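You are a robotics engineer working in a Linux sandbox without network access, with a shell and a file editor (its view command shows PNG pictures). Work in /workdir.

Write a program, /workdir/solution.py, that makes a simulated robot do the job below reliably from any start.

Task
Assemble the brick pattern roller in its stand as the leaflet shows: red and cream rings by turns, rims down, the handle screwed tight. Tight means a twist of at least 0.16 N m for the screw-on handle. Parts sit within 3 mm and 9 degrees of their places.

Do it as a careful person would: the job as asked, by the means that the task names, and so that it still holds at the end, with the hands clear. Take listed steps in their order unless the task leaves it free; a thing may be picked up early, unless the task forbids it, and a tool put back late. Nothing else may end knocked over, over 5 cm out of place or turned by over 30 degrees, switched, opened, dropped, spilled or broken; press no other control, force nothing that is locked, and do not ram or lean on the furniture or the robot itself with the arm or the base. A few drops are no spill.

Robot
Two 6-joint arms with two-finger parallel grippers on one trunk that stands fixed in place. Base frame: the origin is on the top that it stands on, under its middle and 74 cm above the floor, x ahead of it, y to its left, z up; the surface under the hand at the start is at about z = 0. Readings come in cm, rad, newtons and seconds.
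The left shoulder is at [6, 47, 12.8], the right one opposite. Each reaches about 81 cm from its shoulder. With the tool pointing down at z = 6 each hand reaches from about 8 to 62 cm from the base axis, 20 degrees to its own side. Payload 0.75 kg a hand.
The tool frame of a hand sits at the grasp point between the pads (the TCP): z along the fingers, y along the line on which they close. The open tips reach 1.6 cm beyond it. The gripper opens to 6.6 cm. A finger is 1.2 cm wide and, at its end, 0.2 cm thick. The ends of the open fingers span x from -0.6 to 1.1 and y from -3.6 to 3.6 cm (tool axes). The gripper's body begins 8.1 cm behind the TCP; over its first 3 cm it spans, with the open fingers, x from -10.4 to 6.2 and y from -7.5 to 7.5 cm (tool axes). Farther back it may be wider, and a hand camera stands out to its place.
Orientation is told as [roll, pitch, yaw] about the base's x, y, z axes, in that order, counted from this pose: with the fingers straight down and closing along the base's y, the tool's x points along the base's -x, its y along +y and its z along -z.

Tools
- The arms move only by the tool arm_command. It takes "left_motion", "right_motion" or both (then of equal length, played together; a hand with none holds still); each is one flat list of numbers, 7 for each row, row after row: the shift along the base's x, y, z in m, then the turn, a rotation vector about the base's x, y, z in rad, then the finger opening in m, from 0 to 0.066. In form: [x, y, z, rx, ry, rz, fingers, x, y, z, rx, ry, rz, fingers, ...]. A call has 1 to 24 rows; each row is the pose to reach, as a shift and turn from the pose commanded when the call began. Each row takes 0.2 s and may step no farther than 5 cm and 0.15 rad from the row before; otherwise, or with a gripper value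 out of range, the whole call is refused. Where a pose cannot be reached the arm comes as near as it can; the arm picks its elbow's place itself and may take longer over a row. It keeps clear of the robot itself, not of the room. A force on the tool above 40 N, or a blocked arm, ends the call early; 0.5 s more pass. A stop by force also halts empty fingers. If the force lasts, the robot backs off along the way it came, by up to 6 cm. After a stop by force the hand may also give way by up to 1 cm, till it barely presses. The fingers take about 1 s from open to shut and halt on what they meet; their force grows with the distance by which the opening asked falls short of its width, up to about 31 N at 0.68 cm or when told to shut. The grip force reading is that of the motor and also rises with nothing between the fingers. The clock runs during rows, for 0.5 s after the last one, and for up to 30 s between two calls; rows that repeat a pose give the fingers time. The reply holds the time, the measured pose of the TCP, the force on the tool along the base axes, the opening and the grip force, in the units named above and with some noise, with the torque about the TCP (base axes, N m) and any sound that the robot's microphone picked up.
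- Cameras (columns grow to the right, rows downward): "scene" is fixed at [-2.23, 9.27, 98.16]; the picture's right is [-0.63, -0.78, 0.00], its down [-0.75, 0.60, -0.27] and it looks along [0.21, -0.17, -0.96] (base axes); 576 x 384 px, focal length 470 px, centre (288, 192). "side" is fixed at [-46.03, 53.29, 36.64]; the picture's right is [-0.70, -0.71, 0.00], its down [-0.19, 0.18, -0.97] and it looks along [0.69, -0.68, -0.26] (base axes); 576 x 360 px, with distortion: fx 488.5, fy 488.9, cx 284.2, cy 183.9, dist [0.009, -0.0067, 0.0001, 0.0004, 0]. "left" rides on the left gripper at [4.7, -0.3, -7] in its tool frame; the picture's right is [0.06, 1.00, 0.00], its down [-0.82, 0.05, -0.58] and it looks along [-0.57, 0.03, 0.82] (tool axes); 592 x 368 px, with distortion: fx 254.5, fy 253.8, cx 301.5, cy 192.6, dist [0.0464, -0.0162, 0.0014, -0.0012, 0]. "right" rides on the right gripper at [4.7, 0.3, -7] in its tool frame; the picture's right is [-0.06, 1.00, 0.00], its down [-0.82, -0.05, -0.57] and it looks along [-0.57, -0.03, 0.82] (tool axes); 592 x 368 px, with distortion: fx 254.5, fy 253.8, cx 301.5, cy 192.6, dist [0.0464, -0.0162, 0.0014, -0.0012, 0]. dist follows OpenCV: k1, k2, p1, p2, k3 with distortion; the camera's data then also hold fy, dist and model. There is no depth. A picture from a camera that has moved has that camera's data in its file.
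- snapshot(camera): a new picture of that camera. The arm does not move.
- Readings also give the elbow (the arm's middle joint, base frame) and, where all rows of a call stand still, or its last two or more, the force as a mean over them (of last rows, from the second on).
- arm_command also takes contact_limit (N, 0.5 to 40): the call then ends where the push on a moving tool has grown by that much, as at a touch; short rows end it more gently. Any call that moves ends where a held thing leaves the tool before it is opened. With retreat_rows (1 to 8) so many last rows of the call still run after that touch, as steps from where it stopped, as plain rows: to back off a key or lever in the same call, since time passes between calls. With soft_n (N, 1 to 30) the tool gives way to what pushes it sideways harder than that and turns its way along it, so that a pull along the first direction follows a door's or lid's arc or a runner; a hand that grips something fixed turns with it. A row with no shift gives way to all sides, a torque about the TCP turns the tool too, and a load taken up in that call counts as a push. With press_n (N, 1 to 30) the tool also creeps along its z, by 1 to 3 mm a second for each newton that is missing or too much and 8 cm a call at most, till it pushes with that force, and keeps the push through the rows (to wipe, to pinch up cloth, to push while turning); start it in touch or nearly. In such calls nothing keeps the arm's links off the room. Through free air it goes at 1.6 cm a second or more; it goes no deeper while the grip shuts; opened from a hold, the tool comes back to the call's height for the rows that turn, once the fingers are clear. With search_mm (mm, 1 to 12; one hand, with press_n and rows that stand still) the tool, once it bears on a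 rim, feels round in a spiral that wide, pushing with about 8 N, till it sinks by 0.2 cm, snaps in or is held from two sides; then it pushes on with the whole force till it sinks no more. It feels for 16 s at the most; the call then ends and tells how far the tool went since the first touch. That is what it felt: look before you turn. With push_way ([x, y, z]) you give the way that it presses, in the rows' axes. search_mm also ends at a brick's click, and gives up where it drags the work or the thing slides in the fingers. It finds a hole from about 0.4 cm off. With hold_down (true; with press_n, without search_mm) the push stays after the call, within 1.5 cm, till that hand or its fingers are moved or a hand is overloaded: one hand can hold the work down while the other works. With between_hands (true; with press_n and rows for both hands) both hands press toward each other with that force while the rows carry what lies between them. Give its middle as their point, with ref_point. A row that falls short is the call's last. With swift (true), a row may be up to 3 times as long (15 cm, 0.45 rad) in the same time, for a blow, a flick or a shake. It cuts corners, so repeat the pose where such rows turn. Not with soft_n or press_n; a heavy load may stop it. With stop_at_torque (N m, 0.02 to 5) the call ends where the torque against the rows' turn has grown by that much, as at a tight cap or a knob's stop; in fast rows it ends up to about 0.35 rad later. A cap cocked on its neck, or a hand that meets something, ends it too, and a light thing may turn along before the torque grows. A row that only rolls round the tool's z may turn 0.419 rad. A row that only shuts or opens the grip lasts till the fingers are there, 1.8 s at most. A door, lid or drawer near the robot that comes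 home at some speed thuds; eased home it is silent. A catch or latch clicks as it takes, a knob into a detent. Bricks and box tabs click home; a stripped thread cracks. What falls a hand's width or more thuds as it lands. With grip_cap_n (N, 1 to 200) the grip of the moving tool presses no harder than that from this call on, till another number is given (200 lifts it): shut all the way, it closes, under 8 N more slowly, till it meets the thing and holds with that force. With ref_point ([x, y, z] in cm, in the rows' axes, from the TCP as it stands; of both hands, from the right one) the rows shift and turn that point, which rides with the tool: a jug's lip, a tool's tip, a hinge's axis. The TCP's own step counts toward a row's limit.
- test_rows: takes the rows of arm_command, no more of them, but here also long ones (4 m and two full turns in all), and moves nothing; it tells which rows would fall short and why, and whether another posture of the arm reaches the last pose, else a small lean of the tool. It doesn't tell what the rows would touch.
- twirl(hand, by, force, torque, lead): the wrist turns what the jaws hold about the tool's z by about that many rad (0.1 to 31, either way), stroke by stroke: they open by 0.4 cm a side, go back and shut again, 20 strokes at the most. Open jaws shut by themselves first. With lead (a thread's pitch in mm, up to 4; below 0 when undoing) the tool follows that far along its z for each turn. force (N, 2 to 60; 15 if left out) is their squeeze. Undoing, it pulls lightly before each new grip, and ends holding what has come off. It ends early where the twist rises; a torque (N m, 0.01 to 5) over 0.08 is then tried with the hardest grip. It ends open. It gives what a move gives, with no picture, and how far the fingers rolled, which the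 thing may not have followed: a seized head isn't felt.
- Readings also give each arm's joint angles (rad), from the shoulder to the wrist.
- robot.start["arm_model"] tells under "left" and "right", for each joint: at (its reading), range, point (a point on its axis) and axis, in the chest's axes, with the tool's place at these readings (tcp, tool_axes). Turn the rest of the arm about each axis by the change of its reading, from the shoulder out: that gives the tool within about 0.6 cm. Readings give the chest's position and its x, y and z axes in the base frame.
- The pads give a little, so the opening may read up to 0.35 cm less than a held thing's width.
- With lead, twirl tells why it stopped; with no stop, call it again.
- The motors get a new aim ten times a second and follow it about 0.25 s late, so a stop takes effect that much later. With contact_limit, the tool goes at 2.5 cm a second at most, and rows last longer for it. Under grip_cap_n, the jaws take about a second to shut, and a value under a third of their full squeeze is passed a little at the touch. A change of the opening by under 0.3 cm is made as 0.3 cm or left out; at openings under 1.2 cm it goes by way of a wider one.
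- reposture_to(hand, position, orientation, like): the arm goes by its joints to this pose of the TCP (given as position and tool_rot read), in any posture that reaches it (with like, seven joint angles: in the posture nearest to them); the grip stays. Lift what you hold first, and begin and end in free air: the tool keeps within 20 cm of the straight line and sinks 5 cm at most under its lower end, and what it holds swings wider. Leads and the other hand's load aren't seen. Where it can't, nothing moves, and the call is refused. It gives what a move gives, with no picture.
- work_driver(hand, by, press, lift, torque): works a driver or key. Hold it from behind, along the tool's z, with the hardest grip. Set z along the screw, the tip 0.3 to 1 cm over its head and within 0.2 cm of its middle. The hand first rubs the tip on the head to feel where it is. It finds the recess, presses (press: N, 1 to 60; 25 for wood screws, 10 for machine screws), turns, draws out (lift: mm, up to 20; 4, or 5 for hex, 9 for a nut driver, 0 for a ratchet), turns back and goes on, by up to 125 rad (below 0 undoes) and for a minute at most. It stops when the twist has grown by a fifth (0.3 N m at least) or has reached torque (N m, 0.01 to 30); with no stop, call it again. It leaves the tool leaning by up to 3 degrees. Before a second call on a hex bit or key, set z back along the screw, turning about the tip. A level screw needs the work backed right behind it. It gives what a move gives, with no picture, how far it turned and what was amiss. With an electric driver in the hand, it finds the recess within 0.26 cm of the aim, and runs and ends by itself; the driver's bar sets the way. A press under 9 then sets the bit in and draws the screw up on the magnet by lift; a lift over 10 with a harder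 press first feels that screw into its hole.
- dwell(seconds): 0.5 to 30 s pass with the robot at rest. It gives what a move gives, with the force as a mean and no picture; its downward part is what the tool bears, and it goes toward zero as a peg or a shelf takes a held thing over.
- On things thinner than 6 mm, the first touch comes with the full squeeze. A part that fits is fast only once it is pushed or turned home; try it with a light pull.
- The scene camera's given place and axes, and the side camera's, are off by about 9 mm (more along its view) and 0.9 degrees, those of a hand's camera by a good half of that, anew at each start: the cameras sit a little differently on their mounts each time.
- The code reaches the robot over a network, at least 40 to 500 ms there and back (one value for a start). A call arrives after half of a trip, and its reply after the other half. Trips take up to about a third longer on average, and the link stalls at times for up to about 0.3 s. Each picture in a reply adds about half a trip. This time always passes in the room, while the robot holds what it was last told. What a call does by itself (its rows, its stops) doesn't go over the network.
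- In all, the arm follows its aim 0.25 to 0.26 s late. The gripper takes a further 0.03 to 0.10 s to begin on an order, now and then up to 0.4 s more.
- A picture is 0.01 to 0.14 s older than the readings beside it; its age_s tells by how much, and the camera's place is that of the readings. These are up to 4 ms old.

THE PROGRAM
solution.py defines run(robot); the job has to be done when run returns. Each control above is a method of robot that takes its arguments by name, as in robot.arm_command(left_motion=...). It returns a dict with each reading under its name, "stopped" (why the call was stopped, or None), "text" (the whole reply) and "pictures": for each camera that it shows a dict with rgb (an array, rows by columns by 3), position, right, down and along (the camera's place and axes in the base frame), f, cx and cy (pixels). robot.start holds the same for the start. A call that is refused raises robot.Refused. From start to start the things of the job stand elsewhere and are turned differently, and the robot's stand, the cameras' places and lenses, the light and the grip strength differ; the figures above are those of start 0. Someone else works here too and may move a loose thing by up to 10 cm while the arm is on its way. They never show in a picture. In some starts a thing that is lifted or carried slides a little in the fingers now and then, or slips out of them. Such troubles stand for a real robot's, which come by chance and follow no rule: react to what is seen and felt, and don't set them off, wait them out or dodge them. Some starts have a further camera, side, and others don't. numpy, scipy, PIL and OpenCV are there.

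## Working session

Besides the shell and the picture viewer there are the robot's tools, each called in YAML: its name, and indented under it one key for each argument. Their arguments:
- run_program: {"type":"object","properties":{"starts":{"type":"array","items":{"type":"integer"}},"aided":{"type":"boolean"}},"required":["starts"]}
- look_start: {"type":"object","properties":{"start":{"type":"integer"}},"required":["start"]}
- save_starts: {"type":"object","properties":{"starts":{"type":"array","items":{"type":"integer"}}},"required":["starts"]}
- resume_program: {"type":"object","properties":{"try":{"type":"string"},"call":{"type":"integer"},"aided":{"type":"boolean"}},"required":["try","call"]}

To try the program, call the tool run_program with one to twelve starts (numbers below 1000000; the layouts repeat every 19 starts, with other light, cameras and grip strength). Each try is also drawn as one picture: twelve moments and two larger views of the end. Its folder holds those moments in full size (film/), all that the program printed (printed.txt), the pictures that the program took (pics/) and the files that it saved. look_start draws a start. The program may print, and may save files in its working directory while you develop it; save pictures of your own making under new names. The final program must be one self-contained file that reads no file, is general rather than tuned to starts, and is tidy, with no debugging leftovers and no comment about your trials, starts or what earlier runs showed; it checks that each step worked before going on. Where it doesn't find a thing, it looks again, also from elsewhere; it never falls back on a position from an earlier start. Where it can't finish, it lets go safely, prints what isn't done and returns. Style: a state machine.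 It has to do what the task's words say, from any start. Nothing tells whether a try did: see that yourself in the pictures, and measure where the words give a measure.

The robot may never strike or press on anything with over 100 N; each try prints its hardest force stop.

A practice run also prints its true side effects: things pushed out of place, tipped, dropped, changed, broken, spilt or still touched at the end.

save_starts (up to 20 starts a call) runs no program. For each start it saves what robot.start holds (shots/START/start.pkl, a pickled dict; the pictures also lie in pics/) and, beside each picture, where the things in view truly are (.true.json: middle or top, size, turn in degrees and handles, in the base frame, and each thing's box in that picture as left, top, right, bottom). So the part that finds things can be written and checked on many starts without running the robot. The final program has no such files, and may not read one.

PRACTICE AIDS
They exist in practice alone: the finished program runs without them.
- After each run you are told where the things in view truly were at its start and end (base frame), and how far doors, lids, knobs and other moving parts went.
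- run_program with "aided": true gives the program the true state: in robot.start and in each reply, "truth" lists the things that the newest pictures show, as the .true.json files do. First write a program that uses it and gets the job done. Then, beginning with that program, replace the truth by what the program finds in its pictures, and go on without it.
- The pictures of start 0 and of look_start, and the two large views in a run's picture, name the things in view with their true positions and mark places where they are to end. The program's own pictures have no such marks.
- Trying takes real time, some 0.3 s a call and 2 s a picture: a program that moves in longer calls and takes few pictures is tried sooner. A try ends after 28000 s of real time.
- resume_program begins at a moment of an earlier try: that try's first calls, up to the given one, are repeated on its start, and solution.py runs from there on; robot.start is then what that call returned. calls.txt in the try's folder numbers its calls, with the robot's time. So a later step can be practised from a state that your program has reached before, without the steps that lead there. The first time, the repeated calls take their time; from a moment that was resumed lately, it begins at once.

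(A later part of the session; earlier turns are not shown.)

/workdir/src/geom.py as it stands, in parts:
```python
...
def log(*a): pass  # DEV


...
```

run_program:
  starts: [3000,3001,3002,3003,3004,3005,3006,3007]
  aided: true

```text
start 3000: the program ran to its end; ended at 1883 s after 987 calls; force stops 0; side effects: none; picture: runs/040_start3000/film.png
truly, at the start (base frame, cm): roller stand middle [17.4, -4.2, 2.5], turned -95.0 degrees; roller axle middle [38.6, -19.4, 6.1], turned -2.0 degrees; end disc middle [11.5, -19.0, 1.3], turned -90.0 degrees; red pattern ring middle [5.8, 22.2, 1.2], turned 100.0 degrees; cream pattern ring middle [20.9, 16.0, 1.4], turned 114.0 degrees; red pattern ring middle [10.8, 13.9, 1.4], turned 39.0 degrees; cream pattern ring middle [27.6, 25.4, 1.4], turned 99.0 degrees; red pattern ring middle [20.2, 27.1, 1.1], turned 60.0 degrees; cream pattern ring middle [28.0, 12.0, 1.4], turned -90.0 degrees; end disc middle [25.5, -19.0, 1.3], turned -90.0 degrees; screw-on handle middle [11.5, -28.0, 3.6], turned -90.0 degrees; roller leaflet middle [47.6, -9.3, 13.3], turned -91.0 degrees; axle parts board middle [19.5, -23.5, 1.9], turned -90.0 degrees; ring parts board middle [19.5, 16.5, 0.4], turned -90.0 degrees; grey trial tile middle [51.0, -41.5, 0.4], turned -99.0 degrees
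truly, at the end (base frame, cm): roller stand middle [17.4, -4.2, 2.5], turned -95.0 degrees; roller axle middle [17.4, -4.2, 9.1], turned 173.0 degrees; end disc middle [17.4, -4.2, 15.1], turned -101.0 degrees; red pattern ring middle [17.4, -4.2, 13.0], turned 170.0 degrees; cream pattern ring middle [17.4, -4.2, 14.1], turned 79.0 degrees; red pattern ring middle [17.4, -4.2, 8.6], turned 81.0 degrees; cream pattern ring middle [17.4, -4.2, 9.7], turned -99.0 degrees; red pattern ring middle [17.4, -4.2, 10.8], turned 81.0 degrees; cream pattern ring middle [17.4, -4.2, 11.9], turned -100.0 degrees; end disc middle [17.4, -4.2, 7.6], turned 172.0 degrees; screw-on handle middle [17.4, -4.2, 18.3], turned -15.0 degrees; axle parts board middle [19.5, -23.5, 1.9], turned -90.0 degrees; sealed plaster tub middle [48.5, 56.5, 6.4], turned -75.0 degrees; ring parts board middle [19.5, 16.5, 0.4], turned -90.0 degrees; grey trial tile middle [51.0, -41.5, 0.4], turned -99.0 degrees; red trial tile middle [51.0, -58.5, 0.4], turned -84.0 degrees
The roller is assembled, and its handle is tight.

start 3001: the program ran to its end; ended at 1294 s after 573 calls; force stops 0; side effects: none; picture: runs/040_start3001/film.png
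truly, at the start (base frame, cm): roller stand middle [16.7, 2.2, 2.5], turned -89.0 degrees; roller axle middle [25.5, -22.5, 8.3], turned -90.0 degrees; end disc middle [33.3, -13.3, 1.1], turned 0.0 degrees; red pattern ring middle [7.4, 25.9, 1.4], turned -180.0 degrees; cream pattern ring middle [23.0, 20.3, 1.4], turned -40.0 degrees; red pattern ring middle [11.0, 17.0, 1.4], turned -90.0 degrees; cream pattern ring middle [27.0, 31.3, 1.3], turned 71.0 degrees; red pattern ring middle [19.3, 28.8, 1.4], turned 72.0 degrees; cream pattern ring middle [32.4, 16.9, 1.4], turned 176.0 degrees; end disc middle [25.5, -14.0, 1.3], turned -90.0 degrees; screw-on handle middle [11.5, -23.0, 3.6], turned -90.0 degrees; roller leaflet middle [47.9, 0.0, 13.3], turned -88.0 degrees; axle parts board middle [19.5, -18.5, 1.9], turned -90.0 degrees; ring parts board middle [19.5, 21.5, 0.4], turned -90.0 degrees; sealed plaster tub middle [48.5, 61.5, 6.4], turned -75.0 degrees; grey trial tile middle [51.0, -36.5, 0.4], turned -99.0 degrees
truly, at the end (base frame, cm): roller stand middle [16.7, 2.2, 2.5], turned -89.0 degrees; roller axle middle [5.7, -4.5, 1.4], turned 3.0 degrees; end disc middle [33.3, -13.3, 1.1], turned 0.0 degrees; red pattern ring middle [7.4, 25.9, 1.4], turned -180.0 degrees; cream pattern ring middle [23.0, 20.3, 1.4], turned -40.0 degrees; red pattern ring middle [11.0, 17.0, 1.4], turned -90.0 degrees; cream pattern ring middle [27.0, 31.3, 1.3], turned 71.0 degrees; red pattern ring middle [19.3, 28.8, 1.4], turned 72.0 degrees; cream pattern ring middle [32.4, 16.9, 1.4], turned 176.0 degrees; end disc middle [25.5, -14.0, 1.3], turned -90.0 degrees; screw-on handle middle [11.5, -23.0, 3.6], turned -90.0 degrees; ring parts board middle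 [19.5, 21.5, 0.4], turned -90.0 degrees; axle parts board middle [19.5, -18.5, 1.9], turned -90.0 degrees; sealed plaster tub middle [48.5, 61.5, 6.4], turned -75.0 degrees; grey trial tile middle [51.0, -36.5, 0.4], turned -99.0 degrees; red trial tile middle [51.0, -53.5, 0.4], turned -84.0 degrees
Stopped: no axle is within sight and reach. Still to be put on: axle, end disc, red ring, cream ring, red ring, cream ring, red ring, cream ring, end disc, handle. The handle is not screwed home.

start 3002: the program ran to its end; ended at 1791 s after 968 calls; force stops 0; side effects: none; picture: runs/040_start3002/film.png
truly, at the start (base frame, cm): roller stand middle [17.3, -2.1, 2.5], turned -89.0 degrees; roller axle middle [25.5, -27.5, 8.3], turned -90.0 degrees; end disc middle [11.5, -19.0, 1.3], turned -90.0 degrees; red pattern ring middle [11.0, 21.0, 1.4], turned -90.0 degrees; cream pattern ring middle [17.7, 12.0, 1.4], turned 1.0 degrees; red pattern ring middle [8.7, 13.3, 1.4], turned 76.0 degrees; cream pattern ring middle [28.0, 21.0, 1.4], turned -90.0 degrees; red pattern ring middle [20.9, 24.8, 1.4], turned -85.0 degrees; cream pattern ring middle [26.3, 12.9, 1.4], turned -59.0 degrees; end disc middle [25.5, -19.0, 1.3], turned -90.0 degrees; screw-on handle middle [11.5, -28.0, 3.6], turned -90.0 degrees; roller leaflet middle [46.6, -9.7, 13.3], turned -89.0 degrees; ring parts board middle [19.5, 16.5, 0.4], turned -90.0 degrees; axle parts board middle [19.5, -23.5, 1.9], turned -90.0 degrees; grey trial tile middle [51.0, -41.5, 0.4], turned -99.0 degrees
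truly, at the end (base frame, cm): roller stand middle [17.3, -2.1, 2.5], turned -89.0 degrees; roller axle middle [17.3, -2.1, 9.1], turned -1.0 degrees; end disc middle [17.3, -2.1, 15.1], turned -92.0 degrees; red pattern ring middle [17.3, -2.1, 8.6], turned -90.0 degrees; cream pattern ring middle [17.3, -2.1, 9.7], turned 0.0 degrees; red pattern ring middle [17.3, -2.1, 10.8], turned 89.0 degrees; cream pattern ring middle [17.3, -2.1, 11.9], turned -90.0 degrees; red pattern ring middle [17.3, -2.1, 13.0], turned -1.0 degrees; cream pattern ring middle [17.3, -2.1, 14.1], turned 89.0 degrees; end disc middle [17.3, -2.1, 7.7], turned 179.0 degrees; screw-on handle middle [17.3, -2.1, 18.3], turned 1.0 degrees; axle parts board middle [19.5, -23.6, 1.9], turned -90.0 degrees; sealed plaster tub middle [48.5, 56.5, 6.4], turned -75.0 degrees; grey trial tile middle [51.0, -41.5, 0.4], turned -99.0 degrees; ring parts board middle [19.5, 16.5, 0.4], turned -90.0 degrees; red trial tile middle [51.0, -58.5, 0.4], turned -84.0 degrees
The roller is assembled, and its handle is tight.

start 3003: the program ran to its end; ended at 1737 s after 971 calls; force stops 0; side effects: none; picture: runs/040_start3003/film.png
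truly, at the start (base frame, cm): roller stand middle [17.5, -2.0, 2.5], turned -97.0 degrees; roller axle middle [43.8, -21.1, 1.4], turned -73.0 degrees; end disc middle [11.5, -19.0, 1.3], turned -90.0 degrees; red pattern ring middle [11.2, 22.1, 1.4], turned -90.0 degrees; cream pattern ring middle [18.1, 14.4, 1.4], turned 76.0 degrees; red pattern ring middle [11.1, 13.1, 1.4], turned -90.0 degrees; cream pattern ring middle [31.2, 23.1, 1.4], turned -78.0 degrees; red pattern ring middle [19.7, 22.1, 1.4], turned -90.0 degrees; cream pattern ring middle [33.3, 11.1, 1.2], turned 60.0 degrees; end disc middle [25.5, -19.0, 1.3], turned -90.0 degrees; screw-on handle middle [11.5, -28.0, 3.6], turned -90.0 degrees; roller leaflet middle [48.6, 1.3, 13.3], turned -90.0 degrees; ring parts board middle [19.7, 17.6, 0.4], turned -90.0 degrees; axle parts board middle [19.5, -23.5, 1.9], turned -90.0 degrees
truly, at the end (base frame, cm): roller stand middle [17.5, -2.0, 2.5], turned -97.0 degrees; roller axle middle [17.5, -2.0, 9.1], turned 81.0 degrees; end disc middle [17.5, -2.0, 15.1], turned -12.0 degrees; red pattern ring middle [17.5, -2.0, 10.8], turned -10.0 degrees; cream pattern ring middle [17.5, -2.0, 14.1], turned 79.0 degrees; red pattern ring middle [17.5, -2.0, 13.0], turned -11.0 degrees; cream pattern ring middle [17.5, -2.0, 11.9], turned 80.0 degrees; red pattern ring middle [17.6, -2.0, 8.6], turned -100.0 degrees; cream pattern ring middle [17.5, -2.0, 9.7], turned 170.0 degrees; end disc middle [17.6, -2.0, 7.6], turned 81.0 degrees; screw-on handle middle [17.5, -2.0, 18.3], turned -16.0 degrees; axle parts board middle [19.5, -22.0, 1.9], turned -93.0 degrees; sealed plaster tub middle [48.5, 56.5, 6.4], turned -75.0 degrees; ring parts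 board middle [19.7, 17.6, 0.4], turned -90.0 degrees; grey trial tile middle [51.0, -41.5, 0.4], turned -99.0 degrees; red trial tile middle [51.0, -58.5, 0.4], turned -84.0 degrees
The roller is assembled, and its handle is tight.

start 3004: the program ran to its end; ended at 1581 s after 954 calls; force stops 0; side effects: none; picture: runs/040_start3004/film.png
truly, at the start (base frame, cm): roller stand middle [28.5, -9.1, 2.5], turned -82.0 degrees; roller axle middle [35.5, -32.5, 8.3], turned -90.0 degrees; end disc middle [21.5, -24.0, 1.3], turned -90.0 degrees; red pattern ring middle [16.6, 16.8, 1.4], turned 90.0 degrees; cream pattern ring middle [29.5, 7.0, 1.4], turned -90.0 degrees; red pattern ring middle [21.0, 7.0, 1.4], turned -90.0 degrees; cream pattern ring middle [38.0, 16.0, 1.4], turned -90.0 degrees; red pattern ring middle [29.2, 19.3, 1.4], turned 170.0 degrees; cream pattern ring middle [39.1, 8.5, 1.4], turned 108.0 degrees; end disc middle [35.5, -24.0, 1.3], turned -90.0 degrees; screw-on handle middle [21.5, -33.0, 3.6], turned -90.0 degrees; ring parts board middle [29.5, 11.5, 0.4], turned -90.0 degrees; axle parts board middle [29.5, -28.5, 1.9], turned -90.0 degrees; roller leaflet middle [57.1, -10.6, 13.3], turned -86.0 degrees
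truly, at the end (base frame, cm): roller stand middle [28.5, -9.1, 2.5], turned -82.0 degrees; roller axle middle [28.5, -9.1, 9.1], turned 5.0 degrees; end disc middle [28.5, -9.1, 15.1], turned -176.0 degrees; red pattern ring middle [28.5, -9.2, 8.6], turned -175.0 degrees; cream pattern ring middle [28.5, -9.1, 9.7], turned 6.0 degrees; red pattern ring middle [28.5, -9.1, 10.8], turned -175.0 degrees; cream pattern ring middle [28.5, -9.1, 11.9], turned 95.0 degrees; red pattern ring middle [28.5, -9.1, 13.0], turned 5.0 degrees; cream pattern ring middle [28.5, -9.1, 14.1], turned -176.0 degrees; end disc middle [28.5, -9.1, 7.7], turned 5.0 degrees; screw-on handle middle [28.5, -9.1, 18.3], turned 87.0 degrees; axle parts board middle [29.5, -28.5, 1.9], turned -90.0 degrees; sealed plaster tub middle [58.5, 51.5, 6.4], turned -75.0 degrees; ring parts board middle [29.3, 11.2, 0.4], turned -90.0 degrees
The roller is assembled, and its handle is tight.

start 3005: the program ran to its end; ended at 2157 s after 988 calls; force stops 0; side effects: none; picture: runs/040_start3005/film.png
truly, at the start (base frame, cm): roller stand middle [14.4, 3.8, 2.5], turned -88.0 degrees; roller axle middle [20.5, -22.5, 8.3], turned -90.0 degrees; end disc middle [6.5, -14.0, 1.3], turned -90.0 degrees; red pattern ring middle [6.7, 24.1, 1.4], turned 31.0 degrees; cream pattern ring middle [14.5, 17.0, 1.4], turned -90.0 degrees; red pattern ring middle [6.0, 17.0, 1.4], turned -90.0 degrees; cream pattern ring middle [27.8, 31.9, 1.1], turned 89.0 degrees; red pattern ring middle [14.1, 30.9, 1.4], turned -69.0 degrees; cream pattern ring middle [22.8, 21.5, 1.4], turned -174.0 degrees; end disc middle [20.5, -14.0, 1.3], turned -90.0 degrees; screw-on handle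 middle [6.5, -23.0, 3.6], turned -90.0 degrees; red trial tile middle [46.0, -53.5, 0.4], turned -84.0 degrees; grey trial tile middle [46.0, -36.5, 0.4], turned -99.0 degrees; ring parts board middle [14.5, 21.5, 0.4], turned -90.0 degrees; roller leaflet middle [40.1, 2.4, 13.3], turned -89.0 degrees; axle parts board middle [14.5, -18.5, 1.9], turned -90.0 degrees
truly, at the end (base frame, cm): roller stand middle [14.4, 3.8, 2.5], turned -88.0 degrees; roller axle middle [14.4, 3.8, 9.1], turned -89.0 degrees; end disc middle [14.4, 3.8, 15.1], turned -90.0 degrees; red pattern ring middle [14.4, 3.8, 13.0], turned 1.0 degrees; cream pattern ring middle [14.5, 3.8, 9.7], turned -88.0 degrees; red pattern ring middle [14.5, 3.7, 8.6], turned -89.0 degrees; cream pattern ring middle [14.5, 3.8, 14.1], turned 1.0 degrees; red pattern ring middle [14.4, 3.7, 10.8], turned 1.0 degrees; cream pattern ring middle [14.5, 3.8, 11.9], turned -178.0 degrees; end disc middle [14.5, 3.7, 7.6], turned -89.0 degrees; screw-on handle middle [8.9, 0.8, 2.6], turned -116.0 degrees; sealed plaster tub middle [43.5, 61.5, 6.4], turned -75.0 degrees; grey trial tile middle [46.0, -36.5, 0.4], turned -99.0 degrees; red trial tile middle [46.0, -53.5, 0.4], turned -84.0 degrees; ring parts board middle [14.8, 20.8, 0.4], turned -90.0 degrees; axle parts board middle [14.5, -18.5, 1.9], turned -90.0 degrees
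Stopped: no handle is within sight and reach. Still to be put on: handle. The handle is not screwed home.

start 3006: the program ran to its end; ended at 1976 s after 1152 calls; force stops 0; side effects: none; picture: runs/040_start3006/film.png
truly, at the start (base frame, cm): roller stand middle [21.4, -8.2, 2.5], turned -79.0 degrees; roller axle middle [44.5, -22.3, 5.7], turned -175.0 degrees; end disc middle [38.6, -30.4, 1.0], turned -177.0 degrees; red pattern ring middle [13.9, 16.0, 1.4], turned 134.0 degrees; cream pattern ring middle [24.5, 7.0, 1.4], turned -90.0 degrees; red pattern ring middle [16.0, 7.0, 1.4], turned -90.0 degrees; cream pattern ring middle [38.1, 10.6, 1.2], turned -91.0 degrees; red pattern ring middle [24.4, 17.2, 1.4], turned -27.0 degrees; cream pattern ring middle [30.8, 8.6, 1.4], turned 82.0 degrees; end disc middle [30.5, -24.0, 1.3], turned -90.0 degrees; screw-on handle middle [16.5, -33.0, 3.6], turned -90.0 degrees; ring parts board middle [24.5, 11.5, 0.4], turned -90.0 degrees; roller leaflet middle [53.7, -5.8, 13.3], turned -89.0 degrees; axle parts board middle [24.5, -28.5, 1.9], turned -90.0 degrees; grey trial tile middle [56.0, -46.5, 0.4], turned -99.0 degrees; red trial tile middle [56.0, -63.5, 0.4], turned -84.0 degrees
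truly, at the end (base frame, cm): roller stand middle [21.4, -8.2, 2.5], turned -79.0 degrees; roller axle middle [21.4, -8.2, 9.1], turned -82.0 degrees; end disc middle [21.3, -8.2, 7.6], turned -82.0 degrees; red pattern ring middle [21.4, -8.2, 13.0], turned 96.0 degrees; cream pattern ring middle [21.4, -8.2, 14.1], turned -175.0 degrees; red pattern ring middle [21.4, -8.2, 10.8], turned 6.0 degrees; cream pattern ring middle [21.4, -8.2, 11.9], turned 6.0 degrees; red pattern ring middle [21.3, -8.2, 8.6], turned -83.0 degrees; cream pattern ring middle [21.3, -8.2, 9.7], turned 97.0 degrees; end disc middle [21.4, -8.2, 15.1], turned 95.0 degrees; screw-on handle middle [21.4, -8.2, 18.3], turned 27.0 degrees; axle parts board middle [24.5, -28.5, 1.9], turned -90.0 degrees; sealed plaster tub middle [53.5, 51.5, 6.4], turned -75.0 degrees; ring parts board middle [24.5, 11.4, 0.4], turned -90.0 degrees; grey trial tile middle [56.0, -46.5, 0.4], turned -99.0 degrees
The roller is assembled, and its handle is tight.

start 3007: the program ran to its end; ended at 1451 s after 762 calls; force stops 0; side effects: none; picture: runs/040_start3007/film.png
truly, at the start (base frame, cm): roller stand middle [22.1, -2.8, 2.5], turned -96.0 degrees; roller axle middle [43.6, -17.9, 5.8], turned 0.0 degrees; end disc middle [16.5, -19.0, 1.3], turned -90.0 degrees; red pattern ring middle [16.4, 19.3, 1.4], turned -109.0 degrees; cream pattern ring middle [24.5, 12.0, 1.4], turned -90.0 degrees; red pattern ring middle [16.0, 12.0, 1.4], turned -90.0 degrees; cream pattern ring middle [34.3, 22.8, 1.4], turned -139.0 degrees; red pattern ring middle [25.1, 26.2, 1.3], turned 141.0 degrees; cream pattern ring middle [33.0, 12.0, 1.4], turned -90.0 degrees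; end disc middle [30.5, -19.0, 1.3], turned -90.0 degrees; screw-on handle middle [16.5, -28.0, 3.6], turned -90.0 degrees; ring parts board middle [24.5, 16.5, 0.4], turned -90.0 degrees; axle parts board middle [24.5, -23.5, 1.9], turned -90.0 degrees; roller leaflet middle [53.5, -5.8, 13.3], turned -91.0 degrees; grey trial tile middle [56.0, -41.5, 0.4], turned -99.0 degrees
truly, at the end (base frame, cm): roller stand middle [22.1, -2.8, 2.5], turned -96.0 degrees; roller axle middle [22.1, -2.8, 9.1], turned -6.0 degrees; end disc middle [22.1, -2.8, 7.7], turned 174.0 degrees; red pattern ring middle [16.4, 19.3, 1.4], turned -109.0 degrees; cream pattern ring middle [24.5, 12.0, 1.4], turned -90.0 degrees; red pattern ring middle [22.1, -2.8, 8.7], turned -6.0 degrees; cream pattern ring middle [34.3, 22.8, 1.4], turned -139.0 degrees; red pattern ring middle [27.3, -2.8, 3.7], turned -82.0 degrees; cream pattern ring middle [22.1, -2.8, 9.8], turned -6.0 degrees; end disc middle [30.5, -19.0, 1.3], turned -90.0 degrees; screw-on handle middle [16.5, -28.0, 3.6], turned -90.0 degrees; axle parts board middle [24.5, -23.5, 1.9], turned -90.0 degrees; sealed plaster tub middle [53.5, 56.5, 6.4], turned -75.0 degrees; ring parts board middle [24.5, 16.5, 0.4], turned -90.0 degrees; grey trial tile middle [56.0, -41.5, 0.4], turned -99.0 degrees
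Stopped: the red ring is not to be seen on the work. Still to be put on: red ring, cream ring, red ring, cream ring, end disc, handle. The handle is not screwed home.
```

```bash
cd /workdir; for s in 3001 3003 3005 3007; do echo == $s; grep -E 'STUNT|TROUBLE|Trace|REFUSED|TEXT' runs/040_start$s/log.txt | grep -v -E 'torque grew' | cut -c1-140 | sed 's/TROUBLE //' | awk '{k=$2$3$4$5$6; if(k!=p)print; p=k}' | head -24; done
```

```text
== 3001
116 STUNT drop axle [18.067 -7.651  8.143]
130 the axle slipped out of the fingers -> check
144 the axle is not to be seen on the work -> look_round
213 no axle is within sight and reach -> look_round
== 3003
122 the axle lay awkwardly -> set_down
251 STUNT drop end disc [20.751 -4.935 18.54 ]
253   TEXT arm_command heard: thud
263 the end disc slipped out of the fingers -> check
274 the end disc is not to be seen on the work -> look_round
526 no red ring is within sight and reach -> look_round
926 STUNT drop end disc [ 14.885 -10.922  17.086]
929   TEXT arm_command heard: thud
940 the end disc slipped out of the fingers -> check
944 the end disc is not to be seen on the work -> look_round
1108 STUNT drop handle [16.441 -8.796 17.471]
1110   TEXT arm_command heard: thud
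1121 the handle slipped out of the fingers -> check
1132 the handle is not to be seen on the work -> look_round
== 3005
135 STUNT drop axle [16.118  1.221  7.805]
234 STUNT drop end disc [18.886 -9.362 15.349]
235   TEXT arm_command heard: thud
248 the end disc slipped out of the fingers -> check
254 the end disc is not to be seen on the work -> look_round
530   TEXT arm_command left hand out of reach, approached as far as the arm can: row 2 (row 2: the arm would meet the robot's body; short by
532 the fingers did not get round the red ring -> choose
622 STUNT drop cream ring [20.851 12.207 18.026]
624   TEXT arm_command heard: thud
638 the cream ring slipped out of the fingers -> check
651 the cream ring is not to be seen on the work -> look_round
829 no red ring is within sight and reach -> look_round
1144 STUNT drop handle [13.807 -1.07  17.937]
1147   TEXT arm_command heard: thud
1158 the handle slipped out of the fingers -> check
1164 the handle is not to be seen on the work -> look_round
1196   TEXT arm_command left hand out of reach, approached as far as the arm can: row 15 (row 15: the arm would meet the robot's body; short
1284 no handle is within sight and reach -> look_round
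== 3007
126 STUNT drop axle [24.016 -6.478 10.188]
137 the axle slipped out of the fingers -> check
148 the axle is not to be seen on the work -> look_round
281 the axle lay awkwardly -> set_down
556 STUNT drop red ring [23.139  0.168 18.954]
558   TEXT arm_command heard: thud
568 the red ring slipped out of the fingers -> check
577 the red ring is not to be seen on the work -> look_round
```

```bash
cd /workdir; cat > t22.py <<'E'
import glob,re,sys,numpy as np
R=[];F=[]
for f in sorted(sum((glob.glob('runs/%s_*/log.txt'%n) for n in sys.argv[1:]),[])):
    L=open(f).read().split('\n')
    for i,l in enumerate(L):
        if re.match(r'\d+ rim ',l):
            v=[float(x) for x in re.findall(r'\d\.\d*',l.split('[')[1])]; t=[x for x in L[i+1:i+4] if 'truth' in x]
            if t: R.append((float(t[0].split('/')[-1]),v[1]-v[0],l.split()[2],f[5:18],l.split()[0]))
        if re.match(r'\d+   faces',l) and 'ring' in L[i+1]:
            v=[float(x) for x in re.findall(r'\d\.\d*',l.split('[')[1])]; t=[x for x in L[i+1:i+4] if 'truth' in x]
            if t: F.append((float(t[0].split('/')[-1]),max(v[1::2])-max(v[::2]),L[i+1].split()[2],f[5:18],l.split()[0]))
for name,A in (('hand',R),('look',F)):
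    for lab,lo,hi in (('down',-1,45),('side',45,135),('up',135,181)):
        B=sorted([a for a in A if lo<a[0]<=hi],key=lambda a:a[1]); v=np.array([a[1] for a in B])
        if len(v): print(name,lab,len(v),np.round(np.percentile(v,[0,5,25,50,75,95,100]),2), [(round(a[1],2),)+a[2:] for a in (B[-3:] if lab!='up' else B[:3])])
E
python t22.py 040
```

```text
hand down 49 [-0.22 -0.2  -0.17 -0.15 -0.13 -0.11 -0.07] [(-0.1, 'cream', '040_start3005', '794'), (-0.07, 'cream', '040_start3007', '488'), (-0.07, 'red', '040_start3002', '986')]
hand side 33 [-0.17 -0.16 -0.09 -0.04  0.09  0.11  0.12] [(0.11, 'cream', '040_start3000', '1306'), (0.11, 'red', '040_start3006', '1264'), (0.12, 'cream', '040_start3004', '470')]
hand up 14 [0.01 0.04 0.08 0.1  0.12 0.14 0.16] [(0.01, 'red', '040_start3000', '771'), (0.06, 'cream', '040_start3000', '658'), (0.08, 'cream', '040_start3004', '1078')]
look down 101 [-0.78 -0.35 -0.21 -0.12 -0.04  0.09  0.66] [(0.13, 'cream', '040_start3002', '604'), (0.44, 'cream', '040_start3005', '1003'), (0.66, 'red', '040_start3004', '826')]
look side 66 [-0.36 -0.2  -0.13 -0.01  0.07  0.12  0.67] [(0.14, 'cream', '040_start3000', '1298'), (0.14, 'red', '040_start3006', '1258'), (0.67, 'cream', '040_start3000', '1193')]
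look up 28 [-0.01  0.02  0.06  0.08  0.12  0.21  0.49] [(-0.01, 'red', '040_start3000', '765'), (0.01, 'red', '040_start3006', '981'), (0.02, 'red', '040_start3004', '696')]
```

```bash
cd /workdir; for s in 3000 3002 3004 3006; do echo == $s; grep -E 'STUNT|TROUBLE|Trace|REFUSED|TEXT|^[0-9]+ rim ' runs/040_start$s/log.txt | grep -v -E 'torque grew' | sed -E 's/TROUBLE //; s/^[0-9]+ //; s/the (red|cream) ring/./; s/rim (red|cream) ring//; s/lay rim up -> turn_over/UP/; s/TEXT arm_command//' | cut -c1-60 | tr '\n' ';' ; echo; done
```

```text
== 3000
 [0.862 0.713];STUNT flip; [0.575 0.677];. UP; [0.882 0.754]; [0.907 0.716];STUNT flip; [0.62  0.693];. UP; [0.624 0.682];. UP; [0.791 0.693]; [0.686 0.695];. UP; [0.802 0.65 ]; [0.808 0.666];. is not as it was seen -> look_round;no red ring is within sight and reach -> look_round;   the left upper arm leant on something, up to 47 N / harde;   hardest press of base, trunk or arm so far: 47 N / stops ;   hardest press of base, trunk or arm so far: 47 N / stops ;   hardest press of base, trunk or arm so far: 47 N / stops ;   hardest press of base, trunk or arm so far: 47 N / stops ;   hardest press of base, trunk or arm so far: 47 N / stops ;   hardest press of base, trunk or arm so far: 47 N / stops ;   hardest press of base, trunk or arm so far: 47 N / stops ; [0.892 0.782];   hardest press of base, trunk or arm so far: 47 N / stops ;   hardest press of base, trunk or arm so far: 47 N / stops ;   hardest press of base, trunk or arm so far: 47 N / stops ;   hardest press of base, trunk or arm so far: 47 N / stops ;   hardest press of base, trunk or arm so far: 47 N / stops ;   hardest press of base, trunk or arm so far: 47 N / stops ;   hardest press of base, trunk or arm so far: 47 N / stops ;   hardest press of base, trunk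 or arm so far: 47 N / stops ;   hardest press of base, trunk or arm so far: 47 N / stops ;   hardest press of base, trunk or arm so far: 47 N / stops ;   hardest press of base, trunk or arm so far: 47 N / stops ;   hardest press of base, trunk or arm so far: 47 N / stops ;   hardest press of base, trunk or arm so far: 47 N / stops ;   hardest press of base, trunk or arm so far: 47 N / stops ;   hardest press of base, trunk or arm so far: 47 N / stops ;   hardest press of base, trunk or arm so far: 47 N / stops ;   hardest press of base, trunk or arm so far: 47 N / stops ;   hardest press of base, trunk or arm so far: 47 N / stops ;   hardest press of base, trunk or arm so far: 47 N / stops ;   hardest press of base, trunk or arm so far: 47 N / stops ;   hardest press of base, trunk or arm so far: 47 N / stops ;   hardest press of base, trunk or arm so far: 47 N / stops ;   hardest press of base, trunk or arm so far: 47 N / stops ;   hardest press of base, trunk or arm so far: 47 N / stops ;   hardest press of base, trunk or arm so far: 47 N / stops ;   hardest press of base, trunk or arm so far: 47 N / stops ;   hardest press of base, trunk or arm so far: 47 N / stops ;   hardest press of base, trunk or arm so far: 47 N / stops ;   hardest press of base, trunk or arm so far: 47 N / stops ; [0.888 0.708];STUNT flip;   hardest press of base, trunk or arm so far: 47 N / stops ;   hardest press of base, trunk or arm so far: 47 N / stops ;   hardest press of base, trunk or arm so far: 47 N / stops ;   hardest press of base, trunk or arm so far: 47 N / stops ;   hardest press of base, trunk or arm so far: 47 N / stops ;   hardest press of base, trunk or arm so far: 47 N / stops ;   hardest press of base, trunk or arm so far: 47 N / stops ;   hardest press of base, trunk or arm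 so far: 47 N / stops ;   hardest press of base, trunk or arm so far: 47 N / stops ;   hardest press of base, trunk or arm so far: 47 N / stops ; [0.66  0.714];. UP;   hardest press of base, trunk or arm so far: 47 N / stops ;   hardest press of base, trunk or arm so far: 47 N / stops ;   hardest press of base, trunk or arm so far: 47 N / stops ;   hardest press of base, trunk or arm so far: 47 N / stops ;   hardest press of base, trunk or arm so far: 47 N / stops ;   hardest press of base, trunk or arm so far: 47 N / stops ;   hardest press of base, trunk or arm so far: 47 N / stops ;   hardest press of base, trunk or arm so far: 47 N / stops ;   hardest press of base, trunk or arm so far: 47 N / stops ;   hardest press of base, trunk or arm so far: 47 N / stops ;   hardest press of base, trunk or arm so far: 47 N / stops ;   hardest press of base, trunk or arm so far: 47 N / stops ;   hardest press of base, trunk or arm so far: 47 N / stops ;   hardest press of base, trunk or arm so far: 47 N / stops ;   hardest press of base, trunk or arm so far: 47 N / stops ;   hardest press of base, trunk or arm so far: 47 N / stops ;   hardest press of base, trunk or arm so far: 47 N / stops ;   hardest press of base, trunk or arm so far: 47 N / stops ; [0.607 0.721];. UP;   hardest press of base, trunk or arm so far: 47 N / stops ;   hardest press of base, trunk or arm so far: 47 N / stops ;   hardest press of base, trunk or arm so far: 47 N / stops ;   hardest press of base, trunk or arm so far: 47 N / stops ;   hardest press of base, trunk or arm so far: 47 N / stops ;   hardest press of base, trunk or arm so far: 47 N / stops ;   hardest press of base, trunk or arm so far: 47 N / stops ;   hardest press of base, trunk or arm so far: 47 N / stops ;   hardest press of base, trunk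 or arm so far: 47 N / stops ;   hardest press of base, trunk or arm so far: 47 N / stops ; [0.741 0.696];. UP;   hardest press of base, trunk or arm so far: 47 N / stops ;   hardest press of base, trunk or arm so far: 47 N / stops ;   hardest press of base, trunk or arm so far: 47 N / stops ;   hardest press of base, trunk or arm so far: 47 N / stops ;   hardest press of base, trunk or arm so far: 47 N / stops ;   hardest press of base, trunk or arm so far: 47 N / stops ;   hardest press of base, trunk or arm so far: 47 N / stops ;   hardest press of base, trunk or arm so far: 47 N / stops ;   hardest press of base, trunk or arm so far: 47 N / stops ;   hardest press of base, trunk or arm so far: 47 N / stops ; [0.631 0.738];. UP;   hardest press of base, trunk or arm so far: 47 N / stops ;   hardest press of base, trunk or arm so far: 47 N / stops ;   hardest press of base, trunk or arm so far: 47 N / stops ;   hardest press of base, trunk or arm so far: 47 N / stops ;   hardest press of base, trunk or arm so far: 47 N / stops ;   hardest press of base, trunk or arm so far: 47 N / stops ;   hardest press of base, trunk or arm so far: 47 N / stops ;   hardest press of base, trunk or arm so far: 47 N / stops ;   hardest press of base, trunk or arm so far: 47 N / stops ;   hardest press of base, trunk or arm so far: 47 N / stops ;   hardest press of base, trunk or arm so far: 47 N / stops ; [0.837 0.668];   hardest press of base, trunk or arm so far: 47 N / stops ;   hardest press of base, trunk or arm so far: 47 N / stops ;   hardest press of base, trunk or arm so far: 47 N / stops ;   hardest press of base, trunk or arm so far: 47 N / stops ;   hardest press of base, trunk or arm so far: 47 N / stops ;   hardest press of base, trunk or arm so far: 47 N / stops ;   hardest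 press of base, trunk or arm so far: 47 N / stops ;   hardest press of base, trunk or arm so far: 47 N / stops ;   hardest press of base, trunk or arm so far: 47 N / stops ;   hardest press of base, trunk or arm so far: 47 N / stops ;   hardest press of base, trunk or arm so far: 47 N / stops ;   hardest press of base, trunk or arm so far: 47 N / stops ;   hardest press of base, trunk or arm so far: 47 N / stops ;   hardest press of base, trunk or arm so far: 47 N / stops ;   hardest press of base, trunk or arm so far: 47 N / stops ;   hardest press of base, trunk or arm so far: 47 N / stops ;   hardest press of base, trunk or arm so far: 47 N / stops ;   hardest press of base, trunk or arm so far: 47 N / stops ;   hardest press of base, trunk or arm so far: 47 N / stops ;   hardest press of base, trunk or arm so far: 47 N / stops ;   hardest press of base, trunk or arm so far: 47 N / stops ;   hardest press of base, trunk or arm so far: 47 N / stops ;   hardest press of base, trunk or arm so far: 47 N / stops ;   hardest press of base, trunk or arm so far: 47 N / stops ;   hardest press of base, trunk or arm so far: 47 N / stops ;   hardest press of base, trunk or arm so far: 47 N / stops ;   hardest press of base, trunk or arm so far: 47 N / stops ;   hardest press of base, trunk or arm so far: 47 N / stops ;   hardest press of base, trunk or arm so far: 47 N / stops ;   hardest press of base, trunk or arm so far: 47 N / stops ;   hardest press of base, trunk or arm so far: 47 N / stops ;   hardest press of base, trunk or arm so far: 47 N / stops ;   hardest press of base, trunk or arm so far: 47 N / stops ;   hardest press of base, trunk or arm so far: 47 N / stops ;   hardest press of base, trunk or arm so far: 47 N / stops ;   hardest press of base, trunk or arm so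 far: 47 N / stops ;   hardest press of base, trunk or arm so far: 47 N / stops ;   hardest press of base, trunk or arm so far: 47 N / stops ;   hardest press of base, trunk or arm so far: 47 N / stops ;   hardest press of base, trunk or arm so far: 47 N / stops ;   hardest press of base, trunk or arm so far: 47 N / stops ;   hardest press of base, trunk or arm so far: 47 N / stops ;   hardest press of base, trunk or arm so far: 47 N / stops ;   hardest press of base, trunk or arm so far: 47 N / stops ;   hardest press of base, trunk or arm so far: 47 N / stops ;   hardest press of base, trunk or arm so far: 47 N / stops ;   hardest press of base, trunk or arm so far: 47 N / stops ;   hardest press of base, trunk or arm so far: 47 N / stops ;   hardest press of base, trunk or arm so far: 47 N / stops ;   hardest press of base, trunk or arm so far: 47 N / stops ;   hardest press of base, trunk or arm so far: 47 N / stops ;   hardest press of base, trunk or arm so far: 47 N / stops ;   hardest press of base, trunk or arm so far: 47 N / stops ;   hardest press of base, trunk or arm so far: 47 N / stops ;   hardest press of base, trunk or arm so far: 47 N / stops ;   hardest press of base, trunk or arm so far: 47 N / stops ;   hardest press of base, trunk or arm so far: 47 N / stops ;   hardest press of base, trunk or arm so far: 47 N / stops ;   hardest press of base, trunk or arm so far: 47 N / stops ;   hardest press of base, trunk or arm so far: 47 N / stops ;   hardest press of base, trunk or arm so far: 47 N / stops ;   hardest press of base, trunk or arm so far: 47 N / stops ;   hardest press of base, trunk or arm so far: 47 N / stops ;   hardest press of base, trunk or arm so far: 47 N / stops ;   hardest press of base, trunk or arm so far: 47 N / stops ;   hardest press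 of base, trunk or arm so far: 47 N / stops ;   hardest press of base, trunk or arm so far: 47 N / stops ;   hardest press of base, trunk or arm so far: 47 N / stops ;   hardest press of base, trunk or arm so far: 47 N / stops ;   hardest press of base, trunk or arm so far: 47 N / stops ;   hardest press of base, trunk or arm so far: 47 N / stops ;   hardest press of base, trunk or arm so far: 47 N / stops ;   hardest press of base, trunk or arm so far: 47 N / stops ;   hardest press of base, trunk or arm so far: 47 N / stops ;   hardest press of base, trunk or arm so far: 47 N / stops ;   hardest press of base, trunk or arm so far: 47 N / stops ;   hardest press of base, trunk or arm so far: 47 N / stops ;   hardest press of base, trunk or arm so far: 47 N / stops ;   hardest press of base, trunk or arm so far: 47 N / stops ;   hardest press of base, trunk or arm so far: 47 N / stops ;   hardest press of base, trunk or arm so far: 47 N / stops ;   hardest press of base, trunk or arm so far: 47 N / stops ;   hardest press of base, trunk or arm so far: 47 N / stops ;   hardest press of base, trunk or arm so far: 47 N / stops ;   hardest press of base, trunk or arm so far: 47 N / stops ;   hardest press of base, trunk or arm so far: 47 N / stops ;   hardest press of base, trunk or arm so far: 47 N / stops ;   hardest press of base, trunk or arm so far: 47 N / stops ;   hardest press of base, trunk or arm so far: 47 N / stops ;   hardest press of base, trunk or arm so far: 47 N / stops ;   hardest press of base, trunk or arm so far: 47 N / stops ;   hardest press of base, trunk or arm so far: 47 N / stops ;   hardest press of base, trunk or arm so far: 47 N / stops ;   hardest press of base, trunk or arm so far: 47 N / stops ;   hardest press of base, trunk or arm so far: 47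 N / stops ;   hardest press of base, trunk or arm so far: 47 N / stops ;   hardest press of base, trunk or arm so far: 47 N / stops ;   hardest press of base, trunk or arm so far: 47 N / stops ;   hardest press of base, trunk or arm so far: 47 N / stops ;   hardest press of base, trunk or arm so far: 47 N / stops ;   hardest press of base, trunk or arm so far: 47 N / stops ;   hardest press of base, trunk or arm so far: 47 N / stops ;   hardest press of base, trunk or arm so far: 47 N / stops ;   hardest press of base, trunk or arm so far: 47 N / stops ;   hardest press of base, trunk or arm so far: 47 N / stops ;   hardest press of base, trunk or arm so far: 47 N / stops ;   hardest press of base, trunk or arm so far: 47 N / stops ;   hardest press of base, trunk or arm so far: 47 N / stops ;   hardest press of base, trunk or arm so far: 47 N / stops ;   hardest press of base, trunk or arm so far: 47 N / stops ;   hardest press of base, trunk or arm so far: 47 N / stops ;   hardest press of base, trunk or arm so far: 47 N / stops ;   hardest press of base, trunk or arm so far: 47 N / stops ;   hardest press of base, trunk or arm so far: 47 N / stops ;   hardest press of base, trunk or arm so far: 47 N / stops ;   hardest press of base, trunk or arm so far: 47 N / stops ;   hardest press of base, trunk or arm so far: 47 N / stops ;   hardest press of base, trunk or arm so far: 47 N / stops ;   hardest press of base, trunk or arm so far: 47 N / stops ;   hardest press of base, trunk or arm so far: 47 N / stops ;   hardest press of base, trunk or arm so far: 47 N / stops ;   hardest press of base, trunk or arm so far: 47 N / stops ;   hardest press of base, trunk or arm so far: 47 N / stops ;   hardest press of base, trunk or arm so far: 47 N / stops ;   hardest press of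 base, trunk or arm so far: 47 N / stops ;   hardest press of base, trunk or arm so far: 47 N / stops ;   hardest press of base, trunk or arm so far: 47 N / stops ;   hardest press of base, trunk or arm so far: 47 N / stops ;   hardest press of base, trunk or arm so far: 47 N / stops ;   hardest press of base, trunk or arm so far: 47 N / stops ;   hardest press of base, trunk or arm so far: 47 N / stops ;   hardest press of base, trunk or arm so far: 47 N / stops ;   hardest press of base, trunk or arm so far: 47 N / stops ;   hardest press of base, trunk or arm so far: 47 N / stops ;   hardest press of base, trunk or arm so far: 47 N / stops ;   hardest press of base, trunk or arm so far: 47 N / stops ;   hardest press of base, trunk or arm so far: 47 N / stops ;   hardest press of base, trunk or arm so far: 47 N / stops ;   hardest press of base, trunk or arm so far: 47 N / stops ;   hardest press of base, trunk or arm so far: 47 N / stops ;   hardest press of base, trunk or arm so far: 47 N / stops ;   hardest press of base, trunk or arm so far: 47 N / stops ;   hardest press of base, trunk or arm so far: 47 N / stops ;   hardest press of base, trunk or arm so far: 47 N / stops ;   hardest press of base, trunk or arm so far: 47 N / stops ;   hardest press of base, trunk or arm so far: 47 N / stops ;   hardest press of base, trunk or arm so far: 47 N / stops ;   hardest press of base, trunk or arm so far: 47 N / stops ;   hardest press of base, trunk or arm so far: 47 N / stops ;   hardest press of base, trunk or arm so far: 47 N / stops ;   hardest press of base, trunk or arm so far: 47 N / stops ;   hardest press of base, trunk or arm so far: 47 N / stops ;   hardest press of base, trunk or arm so far: 47 N / stops ;   hardest press of base, trunk or arm so far: 47 N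 / stops ;   hardest press of base, trunk or arm so far: 47 N / stops ;   hardest press of base, trunk or arm so far: 47 N / stops ;   hardest press of base, trunk or arm so far: 47 N / stops ;   hardest press of base, trunk or arm so far: 47 N / stops ;   hardest press of base, trunk or arm so far: 47 N / stops ;   hardest press of base, trunk or arm so far: 47 N / stops ;   hardest press of base, trunk or arm so far: 47 N / stops ;   hardest press of base, trunk or arm so far: 47 N / stops ;   hardest press of base, trunk or arm so far: 47 N / stops ;   hardest press of base, trunk or arm so far: 47 N / stops ;   hardest press of base, trunk or arm so far: 47 N / stops ;   hardest press of base, trunk or arm so far: 47 N / stops ;   hardest press of base, trunk or arm so far: 47 N / stops ;   hardest press of base, trunk or arm so far: 47 N / stops ;   hardest press of base, trunk or arm so far: 47 N / stops ;   hardest press of base, trunk or arm so far: 47 N / stops ;   hardest press of base, trunk or arm so far: 47 N / stops ;   hardest press of base, trunk or arm so far: 47 N / stops ;   hardest press of base, trunk or arm so far: 47 N / stops ;   hardest press of base, trunk or arm so far: 47 N / stops ;   hardest press of base, trunk or arm so far: 47 N / stops ;   hardest press of base, trunk or arm so far: 47 N / stops ;   hardest press of base, trunk or arm so far: 47 N / stops ;   hardest press of base, trunk or arm so far: 47 N / stops ;   hardest press of base, trunk or arm so far: 47 N / stops ;   hardest press of base, trunk or arm so far: 47 N / stops ;   hardest press of base, trunk or arm so far: 47 N / stops ;   hardest press of base, trunk or arm so far: 47 N / stops ;   hardest press of base, trunk or arm so far: 47 N / stops ;   hardest press of base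, trunk or arm so far: 47 N / stops ;   hardest press of base, trunk or arm so far: 47 N / stops ;   hardest press of base, trunk or arm so far: 47 N / stops ;   hardest press of base, trunk or arm so far: 47 N / stops ;   hardest press of base, trunk or arm so far: 47 N / stops ;   hardest press of base, trunk or arm so far: 47 N / stops ;   hardest press of base, trunk or arm so far: 47 N / stops ;   hardest press of base, trunk or arm so far: 47 N / stops ;   hardest press of base, trunk or arm so far: 47 N / stops ;   hardest press of base, trunk or arm so far: 47 N / stops ;   hardest press of base, trunk or arm so far: 47 N / stops ;   hardest press of base, trunk or arm so far: 47 N / stops ;   hardest press of base, trunk or arm so far: 47 N / stops ;   hardest press of base, trunk or arm so far: 47 N / stops ;   hardest press of base, trunk or arm so far: 47 N / stops ;   hardest press of base, trunk or arm so far: 47 N / stops ;   hardest press of base, trunk or arm so far: 47 N / stops ;   hardest press of base, trunk or arm so far: 47 N / stops ;   hardest press of base, trunk or arm so far: 47 N / stops ;   hardest press of base, trunk or arm so far: 47 N / stops ;   hardest press of base, trunk or arm so far: 47 N / stops ;   hardest press of base, trunk or arm so far: 47 N / stops ;   hardest press of base, trunk or arm so far: 47 N / stops ;   hardest press of base, trunk or arm so far: 47 N / stops ;   hardest press of base, trunk or arm so far: 47 N / stops ;   hardest press of base, trunk or arm so far: 47 N / stops ;   hardest press of base, trunk or arm so far: 47 N / stops ;   hardest press of base, trunk or arm so far: 47 N / stops ;   hardest press of base, trunk or arm so far: 47 N / stops ;   hardest press of base, trunk or arm so far: 47 N / stops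 ;   hardest press of base, trunk or arm so far: 47 N / stops ;   hardest press of base, trunk or arm so far: 47 N / stops ;   hardest press of base, trunk or arm so far: 47 N / stops ;   hardest press of base, trunk or arm so far: 47 N / stops ;   hardest press of base, trunk or arm so far: 47 N / stops ;   hardest press of base, trunk or arm so far: 47 N / stops ;   hardest press of base, trunk or arm so far: 47 N / stops ;   hardest press of base, trunk or arm so far: 47 N / stops ;   hardest press of base, trunk or arm so far: 47 N / stops ;   hardest press of base, trunk or arm so far: 47 N / stops ;   hardest press of base, trunk or arm so far: 47 N / stops ;   hardest press of base, trunk or arm so far: 47 N / stops ;   hardest press of base, trunk or arm so far: 47 N / stops ;   hardest press of base, trunk or arm so far: 47 N / stops ;   hardest press of base, trunk or arm so far: 47 N / stops ;   hardest press of base, trunk or arm so far: 47 N / stops ;   hardest press of base, trunk or arm so far: 47 N / stops ;   hardest press of base, trunk or arm so far: 47 N / stops ;   hardest press of base, trunk or arm so far: 47 N / stops ;   hardest press of base, trunk or arm so far: 47 N / stops ;   hardest press of base, trunk or arm so far: 47 N / stops ;   hardest press of base, trunk or arm so far: 47 N / stops ;   hardest press of base, trunk or arm so far: 47 N / stops ;   hardest press of base, trunk or arm so far: 47 N / stops ;   hardest press of base, trunk or arm so far: 47 N / stops ;   hardest press of base, trunk or arm so far: 47 N / stops ;   hardest press of base, trunk or arm so far: 47 N / stops ;   hardest press of base, trunk or arm so far: 47 N / stops ;   hardest press of base, trunk or arm so far: 47 N / stops ;   hardest press of base, trunk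 or arm so far: 47 N / stops ;   hardest press of base, trunk or arm so far: 47 N / stops ;   hardest press of base, trunk or arm so far: 47 N / stops ;   hardest press of base, trunk or arm so far: 47 N / stops ;   hardest press of base, trunk or arm so far: 47 N / stops ;   hardest press of base, trunk or arm so far: 47 N / stops ;   hardest press of base, trunk or arm so far: 47 N / stops ;   hardest press of base, trunk or arm so far: 47 N / stops ;   hardest press of base, trunk or arm so far: 47 N / stops ;   hardest press of base, trunk or arm so far: 47 N / stops ;   hardest press of base, trunk or arm so far: 47 N / stops ;   hardest press of base, trunk or arm so far: 47 N / stops ;   hardest press of base, trunk or arm so far: 47 N / stops ;   hardest press of base, trunk or arm so far: 47 N / stops ;   hardest press of base, trunk or arm so far: 47 N / stops ;   hardest press of base, trunk or arm so far: 47 N / stops ;   hardest press of base, trunk or arm so far: 47 N / stops ;   hardest press of base, trunk or arm so far: 47 N / stops ;   hardest press of base, trunk or arm so far: 47 N / stops ;   hardest press of base, trunk or arm so far: 47 N / stops ;   hardest press of base, trunk or arm so far: 47 N / stops ;   hardest press of base, trunk or arm so far: 47 N / stops ;   hardest press of base, trunk or arm so far: 47 N / stops ;   hardest press of base, trunk or arm so far: 47 N / stops ;   hardest press of base, trunk or arm so far: 47 N / stops ;   hardest press of base, trunk or arm so far: 47 N / stops ;   hardest press of base, trunk or arm so far: 47 N / stops ;   hardest press of base, trunk or arm so far: 47 N / stops ;   hardest press of base, trunk or arm so far: 47 N / stops ;   hardest press of base, trunk or arm so far: 47 N / stops ;   hardest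 press of base, trunk or arm so far: 47 N / stops ;   hardest press of base, trunk or arm so far: 47 N / stops ;   hardest press of base, trunk or arm so far: 47 N / stops ;   hardest press of base, trunk or arm so far: 47 N / stops ;   hardest press of base, trunk or arm so far: 47 N / stops ;   hardest press of base, trunk or arm so far: 47 N / stops ;   hardest press of base, trunk or arm so far: 47 N / stops ;   hardest press of base, trunk or arm so far: 47 N / stops ;   hardest press of base, trunk or arm so far: 47 N / stops ;   hardest press of base, trunk or arm so far: 47 N / stops ;   hardest press of base, trunk or arm so far: 47 N / stops ;   hardest press of base, trunk or arm so far: 47 N / stops ;   hardest press of base, trunk or arm so far: 47 N / stops ;   hardest press of base, trunk or arm so far: 47 N / stops ;   hardest press of base, trunk or arm so far: 47 N / stops ;   hardest press of base, trunk or arm so far: 47 N / stops ;   hardest press of base, trunk or arm so far: 47 N / stops ;   hardest press of base, trunk or arm so far: 47 N / stops ;
== 3002
 [0.851 0.678];STUNT flip; [0.576 0.646];. UP; [0.882 0.754];STUNT drop red ring [11.162  7.662 16.435];   heard: thud;. slipped out of the fingers -> check;. is not to be seen on the work -> look_round; [0.809 0.648]; [0.763 0.61 ];STUNT flip; [0.58  0.648];. UP; [0.845 0.719]; [0.875 0.735];STUNT drop red ring [13.062  3.978 18.577];   heard: thud;. slipped out of the fingers -> check;. is not to be seen on the work -> look_round; [0.862 0.795]; [0.883 0.714]; [0.725 0.846];. UP; [0.676 0.585]; [0.703 0.823];. UP; [0.718 0.616];
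== 3004
 [0.672 0.522];STUNT flip; [0.528 0.59 ];. UP; [0.856 0.711]; [0.685 0.516];STUNT flip; [0.543 0.659];. UP; [0.489 0.607];. UP; [0.731 0.597];. can't be put on as it is held -> set_down; [0.719 0.517]; [0.638 0.793];. UP; [0.653 0.489]; [0.799 0.671]; [0.861 0.689];STUNT flip; [0.516 0.612];. UP; [0.508 0.585];. UP; [0.648 0.575];. can't be put on as it is held -> set_down; [0.739 0.523]; [0.738 0.561];STUNT flip; [0.573 0.669];. UP; [0.526 0.602];. UP; [0.754 0.619];. can't be put on as it is held -> set_down; [0.693 0.503];   right hand out of reach, approached as far as the arm can;
== 3006
STUNT drop end disc [ 36.486 -24.072  15.192];   heard: thud;the end disc slipped out of the fingers -> check;the end disc is not to be seen on the work -> look_round; [0.83  0.707];STUNT flip; [0.618 0.713];. UP; [0.813 0.669];STUNT drop red ring [18.899 -1.379 20.932];. slipped out of the fingers -> check;. is not to be seen on the work -> look_round; [0.587 0.688];. UP; [0.667 0.575];. can't be put on as it is held -> set_down; [0.776 0.569]; [0.839 0.7  ];STUNT flip; [0.64  0.706];. UP; [0.595 0.695];. UP; [0.719 0.627];. can't be put on as it is held -> set_down; [0.767 0.584]; [0.513 0.65 ];. UP; [0.66 0.61];. UP; [0.549 0.655];. UP; [0.651 0.611];. UP; [0.604 0.669];. UP; [0.666 0.591];. can't be put on as it is held -> set_down; [0.801 0.641]; [0.897 0.746]; [0.875 0.744];STUNT flip; [0.6   0.715];. UP; [0.561 0.642];. UP; [0.672 0.56 ];. can't be put on as it is held -> set_down; [0.803 0.597]; [0.762 0.625];STUNT flip; [0.588 0.676];. UP; [0.583 0.669];. UP; [0.66  0.605];
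```

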